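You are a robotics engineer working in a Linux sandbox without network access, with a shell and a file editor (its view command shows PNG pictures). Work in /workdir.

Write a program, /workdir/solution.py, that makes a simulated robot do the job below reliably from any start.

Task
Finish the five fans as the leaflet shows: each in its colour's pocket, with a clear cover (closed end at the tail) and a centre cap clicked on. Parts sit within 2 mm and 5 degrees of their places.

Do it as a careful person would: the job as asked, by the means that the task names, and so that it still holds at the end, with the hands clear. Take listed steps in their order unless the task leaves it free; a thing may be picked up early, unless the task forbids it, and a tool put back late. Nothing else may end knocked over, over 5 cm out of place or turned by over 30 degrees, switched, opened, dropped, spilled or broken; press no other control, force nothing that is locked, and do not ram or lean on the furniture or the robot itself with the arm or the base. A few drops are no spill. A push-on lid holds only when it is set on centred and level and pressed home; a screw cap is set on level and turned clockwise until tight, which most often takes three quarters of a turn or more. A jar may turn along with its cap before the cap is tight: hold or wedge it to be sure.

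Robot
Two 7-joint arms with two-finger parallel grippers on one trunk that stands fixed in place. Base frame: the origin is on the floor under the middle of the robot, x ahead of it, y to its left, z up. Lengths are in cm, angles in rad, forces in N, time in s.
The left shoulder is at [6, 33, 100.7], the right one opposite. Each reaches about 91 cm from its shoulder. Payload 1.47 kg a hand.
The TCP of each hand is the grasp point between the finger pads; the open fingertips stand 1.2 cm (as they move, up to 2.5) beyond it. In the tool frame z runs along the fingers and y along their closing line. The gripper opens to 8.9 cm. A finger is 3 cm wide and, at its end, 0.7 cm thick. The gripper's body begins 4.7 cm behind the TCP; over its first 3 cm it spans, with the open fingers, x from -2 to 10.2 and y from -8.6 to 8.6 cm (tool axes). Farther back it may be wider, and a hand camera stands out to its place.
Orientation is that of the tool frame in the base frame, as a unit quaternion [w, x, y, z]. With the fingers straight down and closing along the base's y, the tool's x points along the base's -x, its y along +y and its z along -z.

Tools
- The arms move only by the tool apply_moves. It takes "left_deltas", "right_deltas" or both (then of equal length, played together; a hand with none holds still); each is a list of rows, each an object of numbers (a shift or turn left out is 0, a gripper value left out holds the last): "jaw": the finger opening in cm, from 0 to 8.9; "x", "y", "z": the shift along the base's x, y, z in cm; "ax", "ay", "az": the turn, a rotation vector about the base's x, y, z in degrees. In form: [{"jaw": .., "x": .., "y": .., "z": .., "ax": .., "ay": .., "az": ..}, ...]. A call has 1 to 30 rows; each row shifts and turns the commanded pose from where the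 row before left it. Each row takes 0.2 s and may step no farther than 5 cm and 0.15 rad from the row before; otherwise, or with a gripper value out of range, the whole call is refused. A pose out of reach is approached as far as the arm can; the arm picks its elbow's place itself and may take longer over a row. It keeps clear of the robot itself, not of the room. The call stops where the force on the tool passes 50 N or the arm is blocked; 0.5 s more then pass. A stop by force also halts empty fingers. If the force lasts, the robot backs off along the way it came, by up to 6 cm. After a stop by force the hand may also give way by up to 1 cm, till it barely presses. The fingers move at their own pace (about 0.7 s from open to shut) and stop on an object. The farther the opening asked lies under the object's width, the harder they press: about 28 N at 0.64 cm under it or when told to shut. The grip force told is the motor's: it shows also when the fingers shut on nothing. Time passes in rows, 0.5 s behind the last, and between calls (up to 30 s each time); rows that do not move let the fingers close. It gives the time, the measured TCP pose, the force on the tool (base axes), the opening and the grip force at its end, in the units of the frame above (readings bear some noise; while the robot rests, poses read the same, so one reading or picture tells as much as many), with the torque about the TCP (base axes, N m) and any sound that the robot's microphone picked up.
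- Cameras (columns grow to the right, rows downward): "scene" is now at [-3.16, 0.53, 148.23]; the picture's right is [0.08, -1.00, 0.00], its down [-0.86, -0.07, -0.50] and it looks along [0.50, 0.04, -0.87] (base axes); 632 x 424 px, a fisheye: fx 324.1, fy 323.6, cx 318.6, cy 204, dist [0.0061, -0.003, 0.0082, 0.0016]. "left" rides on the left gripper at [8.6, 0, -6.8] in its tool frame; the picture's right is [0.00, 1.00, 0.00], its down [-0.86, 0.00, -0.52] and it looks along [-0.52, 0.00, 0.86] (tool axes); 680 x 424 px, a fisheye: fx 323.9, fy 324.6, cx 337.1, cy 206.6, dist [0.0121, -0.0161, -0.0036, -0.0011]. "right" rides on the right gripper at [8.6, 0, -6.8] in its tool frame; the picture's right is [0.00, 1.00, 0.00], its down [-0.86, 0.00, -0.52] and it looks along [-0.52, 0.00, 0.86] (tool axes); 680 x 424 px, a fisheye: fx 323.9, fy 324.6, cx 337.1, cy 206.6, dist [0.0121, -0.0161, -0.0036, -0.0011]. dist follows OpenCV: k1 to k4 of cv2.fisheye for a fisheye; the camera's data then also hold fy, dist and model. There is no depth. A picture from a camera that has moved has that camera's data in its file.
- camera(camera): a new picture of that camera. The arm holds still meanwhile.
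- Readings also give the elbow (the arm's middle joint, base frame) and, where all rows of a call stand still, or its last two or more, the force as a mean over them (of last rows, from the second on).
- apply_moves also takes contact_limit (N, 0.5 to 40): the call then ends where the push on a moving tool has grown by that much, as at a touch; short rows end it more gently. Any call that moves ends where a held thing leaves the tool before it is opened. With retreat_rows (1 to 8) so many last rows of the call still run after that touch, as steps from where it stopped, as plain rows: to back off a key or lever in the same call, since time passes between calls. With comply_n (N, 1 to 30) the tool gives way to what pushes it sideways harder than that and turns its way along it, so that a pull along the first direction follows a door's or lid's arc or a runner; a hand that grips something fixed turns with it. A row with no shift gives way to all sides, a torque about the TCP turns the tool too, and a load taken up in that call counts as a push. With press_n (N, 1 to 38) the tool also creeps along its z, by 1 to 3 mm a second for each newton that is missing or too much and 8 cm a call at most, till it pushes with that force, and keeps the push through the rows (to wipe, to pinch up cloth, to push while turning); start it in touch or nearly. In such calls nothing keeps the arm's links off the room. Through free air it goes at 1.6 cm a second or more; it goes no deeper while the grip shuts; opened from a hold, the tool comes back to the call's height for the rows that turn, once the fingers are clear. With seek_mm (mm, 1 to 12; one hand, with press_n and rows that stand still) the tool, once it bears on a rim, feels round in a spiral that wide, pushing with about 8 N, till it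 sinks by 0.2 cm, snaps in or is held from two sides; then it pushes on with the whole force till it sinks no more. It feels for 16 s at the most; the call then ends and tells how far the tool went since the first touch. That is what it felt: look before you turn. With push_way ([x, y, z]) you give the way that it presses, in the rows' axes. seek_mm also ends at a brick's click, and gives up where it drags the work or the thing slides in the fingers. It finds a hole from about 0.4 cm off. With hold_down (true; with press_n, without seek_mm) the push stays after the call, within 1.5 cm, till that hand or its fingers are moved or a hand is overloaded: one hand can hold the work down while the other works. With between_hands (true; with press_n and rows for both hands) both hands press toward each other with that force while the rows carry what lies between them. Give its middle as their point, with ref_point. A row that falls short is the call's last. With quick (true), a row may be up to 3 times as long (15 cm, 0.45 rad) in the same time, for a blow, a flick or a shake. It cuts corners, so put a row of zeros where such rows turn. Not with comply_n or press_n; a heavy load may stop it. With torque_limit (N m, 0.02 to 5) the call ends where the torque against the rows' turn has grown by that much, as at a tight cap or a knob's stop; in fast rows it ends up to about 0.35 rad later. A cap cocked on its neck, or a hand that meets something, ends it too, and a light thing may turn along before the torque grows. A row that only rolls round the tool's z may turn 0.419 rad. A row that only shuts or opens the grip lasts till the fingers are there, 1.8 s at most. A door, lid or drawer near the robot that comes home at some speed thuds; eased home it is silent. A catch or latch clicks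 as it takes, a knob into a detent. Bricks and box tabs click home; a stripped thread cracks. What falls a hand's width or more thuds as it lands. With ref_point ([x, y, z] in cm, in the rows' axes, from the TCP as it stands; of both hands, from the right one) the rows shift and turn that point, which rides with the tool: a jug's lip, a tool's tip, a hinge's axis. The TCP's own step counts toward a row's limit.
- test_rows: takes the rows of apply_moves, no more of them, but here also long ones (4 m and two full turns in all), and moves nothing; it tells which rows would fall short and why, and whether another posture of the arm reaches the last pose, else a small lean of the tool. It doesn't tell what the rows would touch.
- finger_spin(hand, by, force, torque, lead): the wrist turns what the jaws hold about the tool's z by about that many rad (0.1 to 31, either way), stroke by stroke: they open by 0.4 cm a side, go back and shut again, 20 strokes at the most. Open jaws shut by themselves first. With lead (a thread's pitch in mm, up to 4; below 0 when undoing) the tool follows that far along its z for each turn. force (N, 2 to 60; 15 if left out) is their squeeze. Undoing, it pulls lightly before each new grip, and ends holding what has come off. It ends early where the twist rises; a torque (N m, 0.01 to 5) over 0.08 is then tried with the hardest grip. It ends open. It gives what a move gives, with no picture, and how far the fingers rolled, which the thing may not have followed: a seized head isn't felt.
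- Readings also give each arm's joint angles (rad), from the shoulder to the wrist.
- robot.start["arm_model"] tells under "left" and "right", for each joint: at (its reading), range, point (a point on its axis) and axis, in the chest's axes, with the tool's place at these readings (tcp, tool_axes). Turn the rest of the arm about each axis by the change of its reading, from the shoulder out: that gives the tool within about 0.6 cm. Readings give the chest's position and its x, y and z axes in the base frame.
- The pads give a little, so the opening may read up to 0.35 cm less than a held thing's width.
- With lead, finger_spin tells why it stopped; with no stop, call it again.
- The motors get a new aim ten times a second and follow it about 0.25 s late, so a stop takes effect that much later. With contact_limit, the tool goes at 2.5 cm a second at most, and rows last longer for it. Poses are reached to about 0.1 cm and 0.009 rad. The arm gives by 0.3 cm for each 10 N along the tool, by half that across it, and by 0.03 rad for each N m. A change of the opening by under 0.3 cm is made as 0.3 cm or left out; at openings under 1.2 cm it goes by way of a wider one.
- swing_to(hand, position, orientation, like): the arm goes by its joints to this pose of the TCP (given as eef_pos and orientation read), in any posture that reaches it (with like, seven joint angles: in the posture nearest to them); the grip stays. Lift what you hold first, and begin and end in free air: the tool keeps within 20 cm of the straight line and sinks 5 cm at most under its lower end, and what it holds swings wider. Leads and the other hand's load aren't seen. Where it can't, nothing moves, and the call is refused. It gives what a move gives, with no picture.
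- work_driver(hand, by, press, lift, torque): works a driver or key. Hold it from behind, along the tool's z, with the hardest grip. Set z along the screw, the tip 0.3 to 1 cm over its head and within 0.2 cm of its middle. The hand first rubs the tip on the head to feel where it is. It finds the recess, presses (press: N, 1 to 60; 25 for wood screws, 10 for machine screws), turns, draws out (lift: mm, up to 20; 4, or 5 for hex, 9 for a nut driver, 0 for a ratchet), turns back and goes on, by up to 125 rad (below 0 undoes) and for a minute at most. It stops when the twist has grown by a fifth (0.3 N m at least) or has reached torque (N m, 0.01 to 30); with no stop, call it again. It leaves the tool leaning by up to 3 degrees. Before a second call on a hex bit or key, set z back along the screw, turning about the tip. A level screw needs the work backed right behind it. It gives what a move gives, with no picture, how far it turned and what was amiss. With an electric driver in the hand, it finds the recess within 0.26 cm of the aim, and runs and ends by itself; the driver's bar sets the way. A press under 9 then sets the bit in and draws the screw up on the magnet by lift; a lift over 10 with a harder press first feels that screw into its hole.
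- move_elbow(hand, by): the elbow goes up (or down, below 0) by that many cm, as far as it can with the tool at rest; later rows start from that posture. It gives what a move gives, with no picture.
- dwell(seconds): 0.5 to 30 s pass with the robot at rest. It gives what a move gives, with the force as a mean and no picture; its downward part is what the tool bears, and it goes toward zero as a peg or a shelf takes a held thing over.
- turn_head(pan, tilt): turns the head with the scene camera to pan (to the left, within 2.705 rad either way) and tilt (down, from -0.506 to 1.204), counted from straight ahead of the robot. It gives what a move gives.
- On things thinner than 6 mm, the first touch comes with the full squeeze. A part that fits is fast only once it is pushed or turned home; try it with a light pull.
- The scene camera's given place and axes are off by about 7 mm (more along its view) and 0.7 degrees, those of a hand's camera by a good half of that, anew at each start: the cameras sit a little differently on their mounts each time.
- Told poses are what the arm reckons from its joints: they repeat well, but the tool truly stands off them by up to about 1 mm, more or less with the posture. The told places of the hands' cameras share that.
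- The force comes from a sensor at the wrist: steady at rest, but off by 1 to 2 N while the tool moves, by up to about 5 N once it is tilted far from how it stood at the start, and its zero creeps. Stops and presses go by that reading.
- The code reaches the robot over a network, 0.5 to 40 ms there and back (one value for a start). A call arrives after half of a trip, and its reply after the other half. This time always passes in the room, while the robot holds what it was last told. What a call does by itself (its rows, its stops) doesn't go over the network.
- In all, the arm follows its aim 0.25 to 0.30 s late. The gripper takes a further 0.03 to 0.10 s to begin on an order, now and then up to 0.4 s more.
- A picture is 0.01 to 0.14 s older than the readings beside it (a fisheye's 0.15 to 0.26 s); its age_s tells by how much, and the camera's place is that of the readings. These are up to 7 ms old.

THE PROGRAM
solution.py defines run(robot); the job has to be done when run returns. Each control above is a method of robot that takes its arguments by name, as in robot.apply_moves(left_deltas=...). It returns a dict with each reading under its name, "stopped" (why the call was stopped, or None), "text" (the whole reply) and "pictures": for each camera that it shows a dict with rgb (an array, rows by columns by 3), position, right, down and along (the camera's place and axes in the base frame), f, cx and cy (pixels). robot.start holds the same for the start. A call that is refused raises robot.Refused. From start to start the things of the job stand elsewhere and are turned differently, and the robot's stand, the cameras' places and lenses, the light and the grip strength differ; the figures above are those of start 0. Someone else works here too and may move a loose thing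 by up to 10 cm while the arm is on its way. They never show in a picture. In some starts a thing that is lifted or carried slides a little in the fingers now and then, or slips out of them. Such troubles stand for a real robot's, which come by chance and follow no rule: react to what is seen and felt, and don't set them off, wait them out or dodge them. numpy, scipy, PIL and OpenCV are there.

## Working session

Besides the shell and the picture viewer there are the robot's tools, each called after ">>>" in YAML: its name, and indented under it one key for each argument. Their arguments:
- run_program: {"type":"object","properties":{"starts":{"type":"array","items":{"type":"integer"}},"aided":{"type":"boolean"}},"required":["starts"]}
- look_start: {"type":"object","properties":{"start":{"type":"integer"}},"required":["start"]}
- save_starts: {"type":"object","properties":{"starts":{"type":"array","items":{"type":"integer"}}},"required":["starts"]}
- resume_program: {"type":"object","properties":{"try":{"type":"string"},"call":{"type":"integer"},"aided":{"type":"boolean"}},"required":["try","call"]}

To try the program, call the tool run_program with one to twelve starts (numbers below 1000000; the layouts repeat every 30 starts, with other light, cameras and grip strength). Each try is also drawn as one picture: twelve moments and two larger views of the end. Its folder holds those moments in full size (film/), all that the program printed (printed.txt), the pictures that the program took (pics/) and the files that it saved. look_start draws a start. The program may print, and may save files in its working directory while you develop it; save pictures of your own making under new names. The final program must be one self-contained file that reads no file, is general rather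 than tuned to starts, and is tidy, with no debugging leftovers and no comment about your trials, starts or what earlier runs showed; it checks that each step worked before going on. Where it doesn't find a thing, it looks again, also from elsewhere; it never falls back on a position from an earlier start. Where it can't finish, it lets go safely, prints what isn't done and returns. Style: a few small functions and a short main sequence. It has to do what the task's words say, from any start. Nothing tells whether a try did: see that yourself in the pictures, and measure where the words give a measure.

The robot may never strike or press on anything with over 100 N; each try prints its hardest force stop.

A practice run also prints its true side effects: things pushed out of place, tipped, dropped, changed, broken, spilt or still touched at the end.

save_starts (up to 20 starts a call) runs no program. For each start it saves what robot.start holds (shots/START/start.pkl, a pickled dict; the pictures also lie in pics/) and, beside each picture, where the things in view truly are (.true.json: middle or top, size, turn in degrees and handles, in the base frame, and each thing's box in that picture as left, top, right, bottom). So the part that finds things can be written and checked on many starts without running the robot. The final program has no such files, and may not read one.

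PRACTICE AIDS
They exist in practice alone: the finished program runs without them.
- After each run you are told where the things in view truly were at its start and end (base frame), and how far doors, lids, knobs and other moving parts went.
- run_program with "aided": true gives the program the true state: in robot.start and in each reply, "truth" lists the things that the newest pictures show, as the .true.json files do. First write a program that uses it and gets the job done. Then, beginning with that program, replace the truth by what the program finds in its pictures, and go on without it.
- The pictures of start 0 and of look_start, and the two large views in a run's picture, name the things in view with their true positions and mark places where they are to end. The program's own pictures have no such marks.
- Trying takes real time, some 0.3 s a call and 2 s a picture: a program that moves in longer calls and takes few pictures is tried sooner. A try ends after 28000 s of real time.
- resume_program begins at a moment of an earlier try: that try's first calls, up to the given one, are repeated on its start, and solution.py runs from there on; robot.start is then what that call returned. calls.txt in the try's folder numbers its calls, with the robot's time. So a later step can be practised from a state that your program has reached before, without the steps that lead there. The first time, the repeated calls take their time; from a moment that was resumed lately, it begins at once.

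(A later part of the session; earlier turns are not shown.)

```bash
cd /workdir && cat build.sh && wc -l src/*.py && cat src/a_geo.py src/b_vision.py
```

```text
#!/bin/bash
cd /workdir
if [ "$1" = final ]; then cat src/[a-y]_*.py | grep -v '#D$' > solution.py; else cat src/*.py > solution.py; fi
python3 -c "import ast;ast.parse(open('solution.py').read())" && wc -l solution.py
  165 src/a_geo.py
  136 src/b_vision.py
  208 src/c_arm.py
  133 src/d_look.py
  112 src/e_plan.py
  210 src/f_skill.py
   44 src/z_debug.py
 1008 total
"""Finish five hand fans: seat each in its colour's pocket, then click on its cover and its cap.

Poses are 4 x 4 matrices in the base frame; lengths are in cm, angles in degrees. A part's own frame
lies on its underside: a fan's under the head with x from tail to head, a cover's in the middle with
x toward the open end. The fixture's frame lies on the plate, under the middle pocket's head.
"""
from dataclasses import dataclass
from functools import lru_cache
from itertools import product

import cv2
import numpy as np
from numpy.linalg import inv, norm
from scipy.ndimage import gaussian_filter, gaussian_filter1d, maximum_filter
from scipy.spatial.transform import Rotation


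class Setback(Exception):
    """A step did not go as planned."""


# ---------------------------------------------------------------- geometry

def frame_of(rotation, position):
    return np.block([[rotation, np.reshape(position, (3, 1))], [np.array([0.0, 0.0, 0.0, 1.0])]])


def pose(x=0.0, y=0.0, z=0.0, yaw=0.0, pitch=0.0, roll=0.0):
    frame = np.eye(4)
    frame[:3, :3] = Rotation.from_euler("ZYX", [yaw, pitch, roll], degrees=True).as_matrix()
    frame[:3, 3] = x, y, z
    return frame


def offset(origin, frame):
    """The x, y, z, yaw, pitch and roll of a frame as seen from another."""
    local = inv(origin) @ frame
    return np.r_[local[:3, 3], Rotation.from_matrix(local[:3, :3]).as_euler("ZYX", degrees=True)]


def apply(frame, points):
    return points @ np.swapaxes(frame[..., :3, :3], -1, -2) + frame[..., None, :3, 3]


def bearing(vector):
    return np.degrees(np.arctan2(vector[1], vector[0]))


def apart(a, b):
    return norm(a[:2, 3] - b[:2, 3])


def line(start, end, z, step=0.6):
    """Edge pieces, each a pair of close points; seen from above the bright side is on their left."""
    start, end = np.r_[start, z], np.r_[end, z]
    count = max(1, round(norm(end - start) / step))
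    return start + (end - start) * ((np.arange(count)[:, None] + [0.5, 0.51]) / count)[..., None]


def arc(radius, z, start=0, end=360, count=24):
    angle = np.radians(start + (end - start) * (np.arange(count)[:, None] + [0.5, 0.51]) / count)
    return np.stack([radius * np.cos(angle), radius * np.sin(angle), np.full_like(angle, z)], -1)


def box(x0, x1, y0, y1, z, step=0.6):
    """A rectangle's edges; z is one height, or those of the sides at y0, x1, y1 and x0."""
    corners = [(x0, y0), (x1, y0), (x1, y1), (x0, y1), (x0, y0)]
    return np.vstack([line(a, b, h, step) for a, b, h in zip(corners, corners[1:], np.broadcast_to(z, 4))])


def slab(x0, x1, y0, y1, z):
    return np.array([(x0, y0, z), (x1, y0, z), (x1, y1, z), (x0, y1, z)])


# ---------------------------------------------------------------- the things of the job

TABLE = 74.0
PLATE = TABLE + 1.0
POCKETS = [pose(y=7.5 * n) for n in (2, 1, 0, -1, -2)]
GUIDE_BLOCKS = [(-11.4, -10.0, 1.59, 2.1), (-11.4, -10.0, -2.1, -1.59), (-12.69, -12.25, -1.0, 1.0)]
GUIDE_ARCS = [np.vstack([arc(3.1, 0.875, a - 20, a + 20, 4), arc(2.635, 0.875, a + 20, a - 20, 4)])
              for a in (0, 110, -110)]
POCKET_EDGES = np.vstack([box(-15.3, -13.2, -2.8, 2.8, 0.0), *GUIDE_ARCS,
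                          *(box(*block, 0.875) for block in GUIDE_BLOCKS)])
FAN_EDGES = np.vstack([arc(2.57, 6.05, -120, 120), arc(2.11, 6.05, 360, 0), arc(1.145, 6.2, count=16),
                       box(-11.97, -3.0, -1.35, 1.35, 3.3)[np.r_[0:15, 19:38]]])
HANDLE_INSIDE = box(-11.82, -3.0, -1.19, 1.19, 3.3)[np.r_[0:15, 19:38], ::-1]


def cover_edges(eye):
    """A wall that faces the eye shows down to its foot, a grazed one blurs; the open end has no wall."""
    edges = [line((4.78, -1.1), (4.78, 1.1), 1.08, 0.25),
             line((-4.81, 1.1), (-4.81, -1.1), 0.0 if eye[0] < -4.8 else 1.12, 0.25)]
    for side in (1, -1):
        slant = (side * eye[1] - 1.6) / abs(eye[2])
        if not 0.12 < slant < 0.4:
            y, z = (1.55, 1.0) if slant < 0.4 else (1.6, 0.0)
            edges.append(line((side * 4.5, side * y), (-side * 4.5, side * y), z, 0.75))
    return np.vstack(edges)


def tray_edges(eye):
    facing = [eye[1] < -9.2, eye[0] > 15.5, eye[1] > 9.2, eye[0] < -15.5]
    return box(-15.5, 15.5, -9.2, 9.2, np.where(facing, 0.0, 0.9), 1.0)[:, ::-1]


def leaflet_edges(_):
    foot = line((-9.65, 21), (-9.65, -21), 0.0, 1.5)
    left, right = (line((-9.65, y), (-7.0, y), 0.0, 0.3) for y in (21, -21))
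    sides = np.vstack([left[:, ::-1], right])
    sides[..., 2] = (sides[..., 0] + 9.65) / 0.364
    return np.vstack([foot, sides])


@dataclass(eq=False)
class Kind:
    name: str
    edges: object                   # its visible edges, given the eye's place in its own frame
    tops: list                      # its solid shape, as flat polygons
    tint: tuple = (0.3, 0.4, 0.3)   # the mix of red, green and blue in which it stands out
    seat: np.ndarray = None         # its finished place in a fan's frame


FIXTURE = Kind("fixture", lambda _: np.vstack([apply(pocket, POCKET_EDGES) for pocket in POCKETS]),
               [slab(-15.6, 4.0, -19.3, 19.3, 0.0)]
               + [apply(pocket, top) for pocket in POCKETS
                  for top in [slab(*block, 0.9) for block in GUIDE_BLOCKS] + [a[:, 0] for a in GUIDE_ARCS]])
TRAY = Kind("tray", tray_edges,
            [slab(-15.5, 15.5, -9.2, 9.2, 0.4)] + [slab(s * 15.2, s * 15.5, -9.2, 9.2, 0.9) for s in (-1, 1)]
            + [slab(-15.5, 15.5, s * 8.9, s * 9.2, 0.9) for s in (-1, 1)], tint=(-1.0, 1.0, 0.3))
LEAFLET = Kind("leaflet", leaflet_edges,
               [slab(-9.65 + 0.364 * z, 9.65 - 0.364 * z, -21, 21, z + 1.0) for z in range(0, 26)])
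NEIGHBOUR = Kind("next workplace", None, [slab(-25, 35, 56.5, 90, 2.0), slab(14, 35, 68, 90, 26.0)])
FAN = Kind("fan", lambda _: np.vstack([FAN_EDGES, HANDLE_INSIDE]),
           [arc(2.6, 6.1)[:, 0], arc(0.7, 6.8)[:, 0], slab(-12.0, 0.0, -1.35, 1.35, 3.3)], seat=pose())
COVER = Kind("cover", cover_edges, [slab(-4.8, 4.8, -1.6, 1.6, 1.2)], seat=pose(x=-7.4, z=2.5))
CAP = Kind("cap", lambda _: arc(1.145, 0.85), [arc(1.2, 0.9)[:, 0]], tint=(1.0, 0.0, 0.0), seat=pose(z=6.2))


# ---------------------------------------------------------------- the hand's shape, in the tool frame

TIP = 2.55      # how far the gripping fingertips stand beyond the TCP
DOWNWARD = pose(roll=180)
CAMERA = pose(8.6, 0.0, -6.8)


def fingers(jaw):
    """The corners of the tip, the shaft and the linkage of both fingers."""
    tip, inner = np.interp(jaw, [0.0, 3.2, 5.2, 7.0, 8.9], [2.5, TIP, 2.3, 1.9, 1.3]), jaw / 2
    across = np.linspace(-1.5, 1.5, 7)
    parts = [list(product(across, (inner, inner + 0.7), (tip, tip - 1.1))),
             list(product(across, (inner, inner + 1.3), (tip - 1.1, tip - 2.6, tip - 4.2))),
             list(product((-1.5, 1.5), (inner, inner + 1.3), (tip - 4.2, tip - 6.0)))
             + list(product((-0.7, 0.7), [5.3 + 0.39 * jaw], [-3.7 - 0.3 * jaw, -7.0]))]
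    return [np.array(part) * (1, side, 1) for part in parts for side in (1, -1)]


def hand_points(jaw):
    """Points on the fingers, the gripper's body, the camera and the wrist."""
    body = [product((-2.4, 0, 2.4), np.linspace(-5.2, 5.2, 7), (-4.5, -7.5)),
            product((-3.8, 0, 3.8), (-4.8, 0, 4.8), (-11, -15, -19, -23, -27)),
            product((7.3, 9.0, 10.8), (-1.6, 0, 1.6), (-6.5, -8.5)),
            product([-5.7], (-2, 0, 2), (-8.2, -12)),
            product((-9, -13), (-6, 0, 6), (-20, -25, -30))]
    return np.vstack(fingers(jaw) + [list(points) for points in body])


# ---------------------------------------------------------------- vision

class View:
    """A fisheye picture and its camera; what the fingers hide is masked out."""

    def __init__(self, picture, mount=np.eye(4), tool=None, jaw=0.0):
        axes = np.transpose([picture["right"], picture["down"], picture["along"]])
        self.told = frame_of(Rotation.from_matrix(axes).as_matrix(), picture["position"])
        self.frame = self.told @ mount
        self.rgb = np.float32(picture["rgb"])
        self.focal, self.centre = np.array([picture["f"], picture["fy"]]), np.array([picture["cx"], picture["cy"]])
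        self.lens = [*picture["dist"][::-1], 1.0]
        self.free = np.zeros(self.rgb.shape[:2], np.float32)
        cv2.circle(self.free, np.int32(self.centre).tolist(), 315, 1, -1)
        if tool is not None:
            self.free[385:] = 0
            for corners in fingers(jaw):
                cv2.fillConvexPoly(self.free, cv2.convexHull(np.int32(self.project(apply(tool, corners)))), 0)
        self.free = cv2.erode(self.free, np.ones((9, 9)), borderValue=0)

    def pixels(self, local):
        radius = norm(local[..., :2], axis=-1, keepdims=True) + 1e-9
        angle = np.minimum(np.arctan2(radius, local[..., 2:]), 1.3)
        return local[..., :2] / radius * angle * np.polyval(self.lens, angle ** 2) * self.focal + self.centre

    def project(self, points):
        return self.pixels(apply(inv(self.frame), points))

    def eye(self, frame):
        return (inv(frame) @ self.frame)[:3, 3]


def sample(image, pixels):
    return cv2.remap(image, np.float32(pixels), None, cv2.INTER_CUBIC)


def find_edges(view, grey, pieces, reach):
    """Look to both sides of each edge piece (camera frame) for the true edge, within reach pixels."""
    ends = view.pixels(pieces)
    along = (ends[:, 1] - ends[:, 0]) / (norm(ends[:, 1] - ends[:, 0], axis=1, keepdims=True) + 1e-12)
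    outward = along[:, ::-1] * (-1, 1)
    steps = np.arange(-reach - 1.5, reach + 1.6, 0.25)
    across = ends[:, :1] + steps[:, None] * outward[:, None]
    profile = np.mean([sample(grey, across + side * along[:, None]) for side in (-1, 0, 1)], 0)
    fall = -4 * gaussian_filter1d(profile, 2.5, order=1, mode="nearest")
    peak = 6 + np.argmax((fall * np.exp(-0.5 * (steps / reach) ** 2))[:, 6:-6], 1)
    rows = np.arange(len(peak))
    for _ in range(4):
        peak = np.clip(peak + np.sign(fall[rows, peak + 1] - fall[rows, peak - 1]).astype(int), 1, len(steps) - 2)
    before, top, after = (fall[rows, peak + k] for k in (-1, 0, 1))
    shift = steps[peak] + 0.25 * np.clip(0.5 * (before - after) / np.minimum(before - 2 * top + after, -1e-6), -1, 1)
    visible = sample(view.free, ends[:, :1])[:, 0] > 0.5
    found = visible & (top > 0.025 * (np.abs(profile[rows, peak]) + 30)) & (np.abs(shift) < reach)
    return ends[:, 0] + shift[:, None] * outward, outward, found, visible


def align(views, kind, placed, spread, reaches):
    """Find the parameters for which a thing's edges match the pictures.

    placed(parameters) gives the thing's pose in each camera's frame; spread says how far each
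    parameter may be from zero. Returns the parameters and the share of visible edges that match.
    """
    spread = np.array(spread, float)
    guess, greys = np.zeros(len(spread)), [view.rgb @ np.float32(kind.tint) for view in views]
    for reach in reaches:
        frames = placed(guess)
        shapes = [kind.edges(inv(frame)[:3, 3]) for frame in frames]
        edges = [find_edges(*seen, apply(frame, shape), reach) for *seen, frame, shape in zip(views, greys, frames, shapes)]
        target, outward, found, visible = (np.concatenate(column) for column in zip(*edges))

        def misses(parameters):
            at = [view.pixels(apply(frame, shape[:, 0])) for view, frame, shape in zip(views, placed(parameters), shapes)]
            return np.sum((np.vstack(at) - target) * outward, 1)[found]

        miss = misses(guess)
        slope = np.transpose([misses(guess + 1e-3 * step) - miss for step in np.diag(spread)]) / 1e-3
        change = np.zeros(len(spread))
        for scale in np.geomspace(reach, max(0.4, reach / 5), 6):
            weighted = slope.T / (1 + ((miss + slope @ change) / scale) ** 2) / max(1.0, scale) ** 2
            change = -np.linalg.solve(weighted @ slope + np.eye(len(spread)), weighted @ miss + guess / spread)
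        guess = guess + change * spread
    return guess, np.sum(np.abs(miss + slope @ change) < 1.0) / max(visible.sum(), 0.25 * len(shapes[0]))


LYING = (1.0, 1.0, 0.3, 8.0, 0.3, 0.3)
PROPPED = (1.0, 1.0, 0.5, 8.0, 6.0, 6.0)


def fit(views, kind, guess, spread=LYING, reaches=(8, 5, 3, 2, 2)):
    """Refine a thing's pose from pictures; returns the pose and how well it matches, from 0 to 1."""
    seen_from = [inv(view.frame) @ guess for view in views]
    change, match = align(views, kind, lambda p: seen_from @ pose(*p), spread, reaches)
    return guess @ pose(*change), match


def slopes(views, kind, grid):
    """The direction of rising brightness at each point of a level grid, averaged over the views."""
    total, count = 0.0, 0.01
    for view in views:
        pixels = view.project(grid)
        grey = np.log(np.maximum(sample(cv2.blur(view.rgb @ np.float32(kind.tint), (2, 2)), pixels + 0.5), 0) + 20)
        free = cv2.erode(np.float32(sample(view.free, pixels) > 0.5), np.ones((3, 3)))
        rise = np.array([gaussian_filter(grey, 0.8, order) for order in ((1, 0), (0, 1))])
        total, count = total + free * rise / (norm(rise, axis=0) + 0.06), count + free
    return np.float32(total / np.maximum(count, 1.0))


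def sweep(views, kind, area, z, yaws, cell=0.25):
    """Likely poses of a thing that lies at height z within area (x0, x1, y0, y1), the best first."""
    shape = FAN_EDGES if kind is FAN else kind.edges((0.0, 0.0, 100.0))
    rim = int(norm(shape[:, 0, :2], axis=1).max() / cell) + 2
    xs, ys = (np.arange(low - rim * cell, high + rim * cell, cell) for low, high in (area[:2], area[2:]))
    heights = np.round(shape[:, 0, 2] * 2) / 2
    maps = {h: slopes(views, kind, np.stack(np.meshgrid(xs, ys, z + h, indexing="ij"), -1)[:, :, 0]) for h in set(heights)}
    rows, columns = len(xs) - 2 * rim, len(ys) - 2 * rim
    scores = np.zeros((len(yaws), rows, columns), np.float32)
    for score, yaw in zip(scores, yaws):
        for (start, end), h in zip(apply(pose(yaw=yaw), shape), heights):
            (i, j), (dx, dy) = np.int32(np.round(start[:2] / cell)) + rim, (end - start)[:2] / norm(end - start)
            rise = maps[h][:, i:i + rows, j:j + columns]
            score += float(dx) * rise[1] - float(dy) * rise[0]
    peaks = np.argwhere((scores == maximum_filter(scores, 9, mode=("wrap", "nearest", "nearest"))) & (scores > 0))
    peaks = peaks[np.argsort(-scores[tuple(peaks.T)])]
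    return [pose(xs[i + rim], ys[j + rim], z, yaws[k]) for k, i, j in peaks[:200]]


def colour(views, points):
    """The hue of the surface at these points, as log ratios of red and blue to green."""
    shades = []
    for view in views:
        pixels = view.project(points)[None]
        shades += list(sample(view.rgb, pixels)[sample(view.free, pixels) > 0.5])
    shades = np.log(np.maximum(shades, 1.0))
    return np.median(shades[:, [0, 2]] - shades[:, [1]], 0)
```

```bash
cd /workdir && cat src/c_arm.py src/d_look.py
```

```text
# ---------------------------------------------------------------- the arms

def raised(frame, height):
    return pose(z=height) @ frame


class Arm:
    """One arm: its kinematics, its last readings and its elementary moves."""

    def __init__(self, robot, name):
        self.robot, self.name = robot, name
        model = robot.start["arm_model"][name]
        chest = frame_of(np.transpose(robot.start["chest axes"]), robot.start["chest position"])
        self.pivots, self.axes = apply(chest, np.array(model["point"])), model["axis"] @ chest[:3, :3].T
        self.axes /= norm(self.axes, axis=1, keepdims=True)
        self.model_joints, self.limits = np.array(model["at"]), np.transpose(model["range"])
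        self.model_tool = chest @ frame_of(np.transpose(model["tool_axes"]), model["tcp"])
        self.twists = np.zeros((7, 4, 4))
        self.twists[:, :3, :3], self.twists[:, :3, 3] = np.cross(np.eye(3), self.axes[:, None]), np.cross(self.pivots, self.axes)
        self.shoulder = self.pivots[0]
        self.mount = np.eye(4)      # the hand camera's true place, seen from its told place
        self.load = self.hold = None    # the thing in the fingers, and the tool's pose in its frame
        self.snapped = False
        self.read(robot.start)

    def read(self, reply):
        turn = Rotation.from_quat(np.roll(reply[f"{self.name}_orientation"], -1)).as_matrix()
        self.tool = frame_of(turn, reply[f"{self.name}_eef_pos"])
        self.jaw, self.joints = reply[f"{self.name}_width"], np.array(reply[f"{self.name}_joint angles"])
        self.snapped |= "snap" in reply["text"]
        if self.load and "left the tool" in (reply.get("stopped") or ""):
            self.load = None
            raise Setback("the part slipped out of the fingers")
        return reply

    def postures(self, tools):
        """Joint angles for many tool poses, with the arm as flat as it can be; NaN if out of reach."""
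        azimuth = np.radians(bearing((tools[:, :3, 3] - self.shoulder).T))
        spin = azimuth - np.arctan2(tools[:, 0, 1], -tools[:, 1, 1])
        joints = np.tile([0.0, 0.6, 0.0, 1.7, 0.0, 0.5, 0.0], (len(tools), 1))
        joints[:, [0, 6]] = np.sign(self.axes[0, 2]) * np.c_[azimuth, (spin + np.pi) % (2 * np.pi) - np.pi]
        for _ in range(24):
            angles = (joints - self.model_joints)[..., None, None]
            links = np.eye(4) + np.sin(angles) * self.twists + (1 - np.cos(angles)) * (self.twists @ self.twists)
            for k in range(1, 7):
                links[:, k] = links[:, k - 1] @ links[:, k]
            tool = links[:, 6] @ self.model_tool
            axes, pivots = (links[..., :3, :3] @ self.axes[..., None])[..., 0], apply(links, self.pivots[:, None])[:, :, 0]
            effect = np.concatenate([np.cross(axes, tool[:, None, :3, 3] - pivots) / 30, axes], 2).swapaxes(1, 2)
            error = np.c_[(tools - tool)[:, :3, 3] / 30, np.cross(tool[:, :3, :3], tools[:, :3, :3], axis=1).sum(2) / 2]
            relax = (-0.7 * joints * [0, 0, 1, 0, 1, 0, 0])[..., None]
            gram = effect @ effect.swapaxes(1, 2) + 1e-4 * np.eye(6)
            step = (relax + effect.swapaxes(1, 2) @ np.linalg.solve(gram, error[..., None] - effect @ relax))[..., 0]
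            joints += step / np.maximum(1, np.abs(step).max(1, keepdims=True) / 0.4)
        good = np.all((joints > self.limits[0] + 0.08) & (joints < self.limits[1] - 0.08), 1) & (norm(error, axis=1) < 4e-3)
        return np.where((good & (joints[:, 3] > 0.55) & (joints[:, 3] < 2.9))[:, None], joints, np.nan)

    def strain(self, tools):
        """How awkward each tool pose is, mainly by how straight the elbow is; infinite if out of reach."""
        joints = self.postures(tools)
        return np.nan_to_num(3 * np.maximum(1.3 - joints[:, 3], 0) ** 2 + 0.3 * norm(joints[:, [2, 4]], axis=1), nan=np.inf)

    def rows(self, rows, **options):
        return self.read(self.robot.apply_moves(**{f"{self.name}_deltas": rows}, **options))

    def shift(self, goal, step=2.0, **options):
        """Go straight to a tool pose near by; returns how far above it the tool ended."""
        move = np.r_[(goal - self.tool)[:3, 3], Rotation.from_matrix((goal @ inv(self.tool))[:3, :3]).as_rotvec(degrees=True)]
        count = int(min(30, max(norm(move[:3]) / step, norm(move[3:]) / min(7.0, 7 * step)) + 1))
        self.rows([dict(zip(("x", "y", "z", "ax", "ay", "az"), (move / count).tolist()))] * count, **options)
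        return self.tool[2, 3] - goal[2, 3]

    def swing(self, goal, joints):
        turn = np.roll(Rotation.from_matrix(goal[:3, :3]).as_quat(), 1)
        try:
            self.read(self.robot.swing_to(hand=self.name, position=goal[:3, 3].tolist(), orientation=turn.tolist(),
                                          like=joints.tolist()))
        except self.robot.Refused as e:
            note("refused", e)  #D
            self.shift(goal, 4.0)
        if norm((goal - self.tool)[:3, 3]) > 1.0:
            raise Setback(f"the {self.name} arm was held up on its way")

    def set_jaw(self, opening):
        self.rows([{"jaw": float(opening)}])

    def look(self):
        self.read(self.robot.dwell(seconds=0.5))
        return View(self.read(self.robot.camera(camera=self.name))["pictures"][self.name], self.mount, self.tool, self.jaw)


# ---------------------------------------------------------------- the bench and the ways across it

@dataclass(eq=False)
class Thing:
    kind: Kind
    pose: np.ndarray
    pocket: int = None      # where a fan belongs by its colour


class Bench:
    """The arms, and what is known to stand on the table."""

    def __init__(self, robot):
        self.robot = robot
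        self.arms = [Arm(robot, "left"), Arm(robot, "right")]
        self.fixture = None     # its pose
        self.labels = {}        # the hues of the pockets' labels in each arm's camera
        self.furniture, self.loose = [], []
        self.placed = {}        # finished parts by (kind, pocket)

    def seat(self, kind, pocket):
        return (self.fixture @ POCKETS[pocket] if kind is FAN else self.placed[FAN, pocket].pose) @ kind.seat

    def relief(self, margin, without=None, extra=()):
        """A function that gives the height of whatever stands within margin of each point."""
        cell, corner = 0.12, np.array([0.0, -90.0])
        things = [thing for thing in [*self.furniture, *self.loose, *self.placed.values()] if thing is not without]
        heights = np.full((950, 1550), TABLE, np.float32)
        for top in sorted([apply(t.pose, top) for t in things for top in t.kind.tops] + [*extra], key=lambda top: top[:, 2].max()):
            outline = [np.int32(np.round((top[:, :2] - corner) / cell))[:, ::-1]]
            cv2.fillPoly(heights, outline, top[:, 2].max())
            cv2.polylines(heights, outline, True, top[:, 2].max(), max(1, round(2 * margin / cell)))

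        def height_at(points):
            index = np.clip(np.int32(np.round((points[..., :2] - corner) / cell)), 0, np.array(heights.shape) - 1)
            return heights[index[..., 0], index[..., 1]]
        return height_at


def depth_in(relief, frames, points):
    """How deep the points, carried by each of the frames, lie in the relief; below 0 when they are clear."""
    placed = apply(frames, points)
    return np.max(relief(placed) - placed[..., 2], -1)


def underside(kind):
    """Points on the outline of a part's underside."""
    return np.vstack([line(a[:2], b[:2], 0.0, 0.8)[:, 0] for top in kind.tops for a, b in zip(top, np.roll(top, 1, 0))])


def between(start, goal, turn, shares):
    """Tool poses on the straight way from start to goal, turning by turn about the vertical."""
    shares = np.array(shares)[:, None]
    rest = Rotation.from_matrix((inv(start) @ pose(yaw=-turn) @ goal)[:3, :3]).as_rotvec()
    frames = np.tile(np.eye(4), (len(shares), 1, 1))
    frames[:, :3, :3] = (Rotation.from_rotvec(shares * [0, 0, turn], degrees=True).as_matrix() @ start[:3, :3]
                         @ Rotation.from_rotvec(shares * rest).as_matrix())
    frames[:, :3, 3] = start[:3, 3] + shares * (goal - start)[:3, 3]
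    return frames


def route(bench, arm, start, goal, load=None, hold=None):
    """The best way between two tool poses that clears all things, as (pose, joints) steps, or None.

    The way may back out toward the robot first and come in from there. A load is carried low.
    """
    points, stride, gap = hand_points(arm.jaw if load is None else 3.0), 24.0, 2.5
    if load:
        points, stride, gap = np.vstack([points, apply(inv(hold), underside(load.kind))]), 12.0, 1.0
    relief = bench.relief(gap, load)
    short = (bearing(goal[:, 1]) - bearing(start[:, 1]) + 180) % 360 - 180
    lanes = bench.fixture[0, 3] + np.array([50, 0, -19, -26])
    ways = []
    for out, back, turn in product(set(np.minimum(lanes, start[0, 3])), set(np.minimum(lanes, goal[0, 3])),
                                   (short, short - np.copysign(360, short))):
        corners = [start, pose(x=out - start[0, 3]) @ start, pose(x=back - goal[0, 3]) @ goal, goal]
        fine = [start[None]]
        for a, b, angle in zip(corners, corners[1:], (0, turn, 0)):
            count = int(np.ceil(max(norm((b - a)[:3, 3]) / stride, abs(angle) / stride / 3.5, norm((b - a)[:3, 2]) / 0.6) - 1e-6))
            fine += [between(a, b, angle, np.arange(1, 10 * count + 1) / (10 * count))] if count else []
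        fine = np.concatenate(fine)
        if load:
            fine[:, 2, 3] = min(start[2, 3], goal[2, 3])
        lift = maximum_filter(np.maximum(depth_in(relief, fine, points) + gap, 0), 21)[::10]
        steps = fine[::10].copy()
        steps[:, 2, 3] += lift
        steps[[0, -1], 2, 3] = np.maximum(steps[[0, -1], 2, 3], (start[2, 3], goal[2, 3]))
        length = norm(np.diff(steps[:, :3, 3], axis=0), axis=1) + 2
        ways.append((np.sum(length * (1 + (lift[1:] + lift[:-1]) * (0.3 if load else 0.03))) + abs(turn) / 10, steps))
    for _, steps in sorted(ways, key=lambda way: way[0]):
        steps = np.concatenate([[start], steps, [goal]])
        joints = arm.postures(steps)
        if np.all(np.abs(np.diff(joints[1:], axis=0)) < 2.0):
            return [(step, q) for step, q, before in zip(steps[1:], joints[1:], steps) if norm(step - before) > 0.05]
    return None


def travel(bench, arm, goal):
    steps = route(bench, arm, arm.tool, goal, arm.load, arm.hold)
    if steps is None:
        raise Setback(f"the {arm.name} arm has no clear way")
    for step in steps:
        arm.swing(*step)


def rest_pose(arm):
    side = np.sign(arm.shoulder[1])
    return pose(38, 52 * side, TABLE + 30, 20 * side, -10) @ DOWNWARD


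def use(bench, arm):
    """Send the other arm out of the way."""
    for other in bench.arms:
        if other is not arm and apart(other.tool, rest_pose(other)) > 2:
            travel(bench, other, rest_pose(other))


# ---------------------------------------------------------------- looking round

def aimed(target, distance, yaw, tilt):
    """The tool pose whose camera looks at the target from this distance."""
    tool = pose(*target, yaw, -tilt) @ DOWNWARD
    return tool @ pose(0.52 * distance, 0, -0.86 * distance) @ inv(CAMERA)


def find_fixture(bench):
    """Find the fixture with the head's camera, turning the head if need be."""
    for pan, tilt in [(0.0, 0.9), (0.4, 0.9), (-0.4, 0.9), (0.0, 0.6)]:
        bench.robot.turn_head(pan=pan, tilt=tilt)
        bench.robot.dwell(seconds=0.5)
        view = View(bench.robot.camera(camera="scene")["pictures"]["scene"])
        guesses = sweep([view], FIXTURE, (40, 90, -35, 35), PLATE, np.arange(-21, 22, 1.5), 0.3)[:3]
        found, match = max((fit([view], FIXTURE, guess, (1, 1, 0.1, 2, 0.1, 0.1), (3, 2, 2)) for guess in guesses),
                           key=lambda result: result[1])
        note("fixture", offset(np.eye(4), found), match)  #D
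        if match > 0.6:
            bench.fixture = found
            bench.furniture = [Thing(FIXTURE, found), Thing(NEIGHBOUR, found), Thing(LEAFLET, found @ pose(22, 0, -1))]
            return
    raise Setback("the fixture is not to be seen")


def calibrate(bench, arm):
    """Work out how the hand's camera truly sits from views of the empty fixture; returns the views."""
    use(bench, arm)
    side, views = np.sign(arm.shoulder[1]), []
    for y, distance, yaw, tilt in [(6, 28, -20, 25), (14, 24, -70, 5), (6, 24, -30, 5), (0, 30, -30, 40), (2, 26, 10, 10), (12, 24, 40, 20)]:
        tool = aimed(apply(bench.fixture, np.array([[-7, y * side, 0]]))[0], distance, yaw * side, tilt)
        if route(bench, arm, arm.tool, tool):
            travel(bench, arm, tool)
            views.append(arm.look())
    area = np.repeat(bench.fixture[:2, 3], 2) + [-4, 4, -4, 4]
    guess = sweep(views[:1], FIXTURE, area, PLATE, bearing(bench.fixture[:, 0]) + np.arange(-3, 4), 0.4)[0]
    change, match = align(views, FIXTURE, lambda p: [inv(view.told @ pose(*p[:6])) @ guess @ pose(*p[6:]) for view in views],
                          [0.5] * 6 + [1, 1, 0.02, 2, 0.02, 0.02], (14, 10, 6, 4, 3, 2, 1.5, 1.5))
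    note("calibrated", len(views), change, match)  #D
    if len(views) < 3 or match < 0.6:
        raise Setback(f"the {arm.name} camera could not be calibrated")
    arm.mount, bench.fixture = pose(*change[:6]), guess @ pose(*change[6:])
    bench.furniture[0].pose = bench.fixture
    for view in views:
        view.frame = view.told @ arm.mount
    border = box(-15.05, -13.45, -2.55, 2.55, 0.0)[:, 0]
    bench.labels[arm] = [colour(views, apply(bench.fixture @ pocket, border)) for pocket in POCKETS]
    return views


def find_furniture(bench, views):
    """Find the leaflet behind the fixture and the tray beside it."""
    del bench.furniture[2:]
    for kind, area in (LEAFLET, (12, 34, -12, 12)), (TRAY, (-20, 20, -50, -22)):
        guess = sweep(views, kind, np.repeat(bench.fixture[:2, 3], 2) + area, TABLE, np.arange(-21, 22, 1.5))[0]
        found, match = fit(views, kind, guess, (1, 1, 0.02, 3, 0.02, 0.02))
        note(kind.name, offset(np.eye(4), found), match)  #D
        if match < 0.4:
            raise Setback(f"the {kind.name} is not to be seen")
        bench.furniture.append(Thing(kind, found))


def look_from(bench, arm, target, eye):
    """A view of the target with the camera at eye, or as near to it as the arm can go."""
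    outward = (eye - arm.shoulder) * (1, 1, 0)
    relief = bench.relief(3.0)
    for share in np.linspace(0, 1, 9):
        place = eye + share * outward * (50 / norm(outward) - 1)
        tilt = 23 + np.degrees(np.arctan2((target - place) @ outward / norm(outward), (place - target)[2]))
        tool = pose(*place, bearing(outward), -np.clip(tilt, 5, 50)) @ DOWNWARD @ inv(CAMERA)
        if depth_in(relief, tool, hand_points(arm.jaw)) < -3 and route(bench, arm, arm.tool, tool):
            travel(bench, arm, tool)
            return arm.look()
    raise Setback("there is no place to look from")


def overlap(a, b):
    """Whether two things would take up the same room."""
    outlines = [cv2.convexHull(np.float32(apply(t.pose, underside(t.kind))[:, :2])) for t in (a, b)]
    shared = cv2.intersectConvexConvex(*outlines)[0]
    return shared > 0.3 * min(map(cv2.contourArea, outlines)) and abs(a.pose[2, 3] - b.pose[2, 3]) < 2


def detect(views, kind, area, levels, known):
    """The parts of one kind that the views show within an area, apart from the known things."""
    yaws = {FAN: np.arange(0, 360, 4), COVER: np.arange(0, 180, 6), CAP: [0]}[kind]
    found = []
    for level in levels:
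        failures = 0
        for guess in sweep(views, kind, area, TABLE + level, yaws):
            if any(overlap(Thing(kind, guess), thing) for thing in known + [thing for thing, match in found if match > 0.8]):
                continue
            starts = [guess, guess @ pose(yaw=180)] if kind is COVER else [guess]
            spread = LYING if kind is CAP else PROPPED
            place, match = max((fit(views, kind, start, spread) for start in starts), key=lambda result: result[1])
            found += [(Thing(kind, place), match)] if match > 0.72 else []
            failures += match <= 0.72
            if failures > (25 if kind is FAN else 8):
                break
    parts = []
    for thing, match in sorted(found, key=lambda result: -result[1]):
        if not any(overlap(thing, other) for other in known + parts):
            parts.append(thing)
            check("found %.2f" % match, thing.kind, thing.pose)  #D
    return parts


def survey(bench, spots, levels=(0.2,)):
    """Look at these spots of the table from three sides each, and note the loose parts round them anew."""
    spots = np.array(spots)
    arm = min(bench.arms, key=lambda arm: norm(spots.mean(0) - arm.shoulder[:2]))
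    use(bench, arm)
    views = [look_from(bench, arm, np.r_[spot, TABLE], np.r_[spot + side, TABLE + 27])
             for spot in spots for side in [(-15, 0), (5, 14), (5, -14)]]
    low, high = spots.min(0) - 20, spots.max(0) + 20
    high[1] = min(high[1], bench.fixture[1, 3] + 56)
    bench.loose = [thing for thing in bench.loose if np.any((thing.pose[:2, 3] < low + 1) | (thing.pose[:2, 3] > high - 1))]
    for kind in (FAN, COVER, CAP):
        if sum(thing.kind is kind for thing in [*bench.loose, *bench.placed.values()]) < len(POCKETS):
            parts = detect(views, kind, np.c_[low, high].ravel(), levels, [*bench.loose, *bench.placed.values()])
            for part in parts if kind is FAN else ():
                hue = colour(views, apply(part.pose, arc(2.35, 6.05)[:, 0]))
                part.pocket = int(np.argmin(norm(bench.labels[arm] - hue, axis=1)))
                note("hue", norm(bench.labels[arm] - hue, axis=1))  #D
            bench.loose += parts


def survey_side(bench, side):
    """Survey the table to the left (1) or right (-1) of the fixture, or in front of it (0)."""
    spots = [(-20, 37 * side), (14, 37 * side)] if side else [(-24, 0), (-5, 0)]
    survey(bench, bench.fixture[:2, 3] + spots, (0.2,) if side else (0.2, 1.4))
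```

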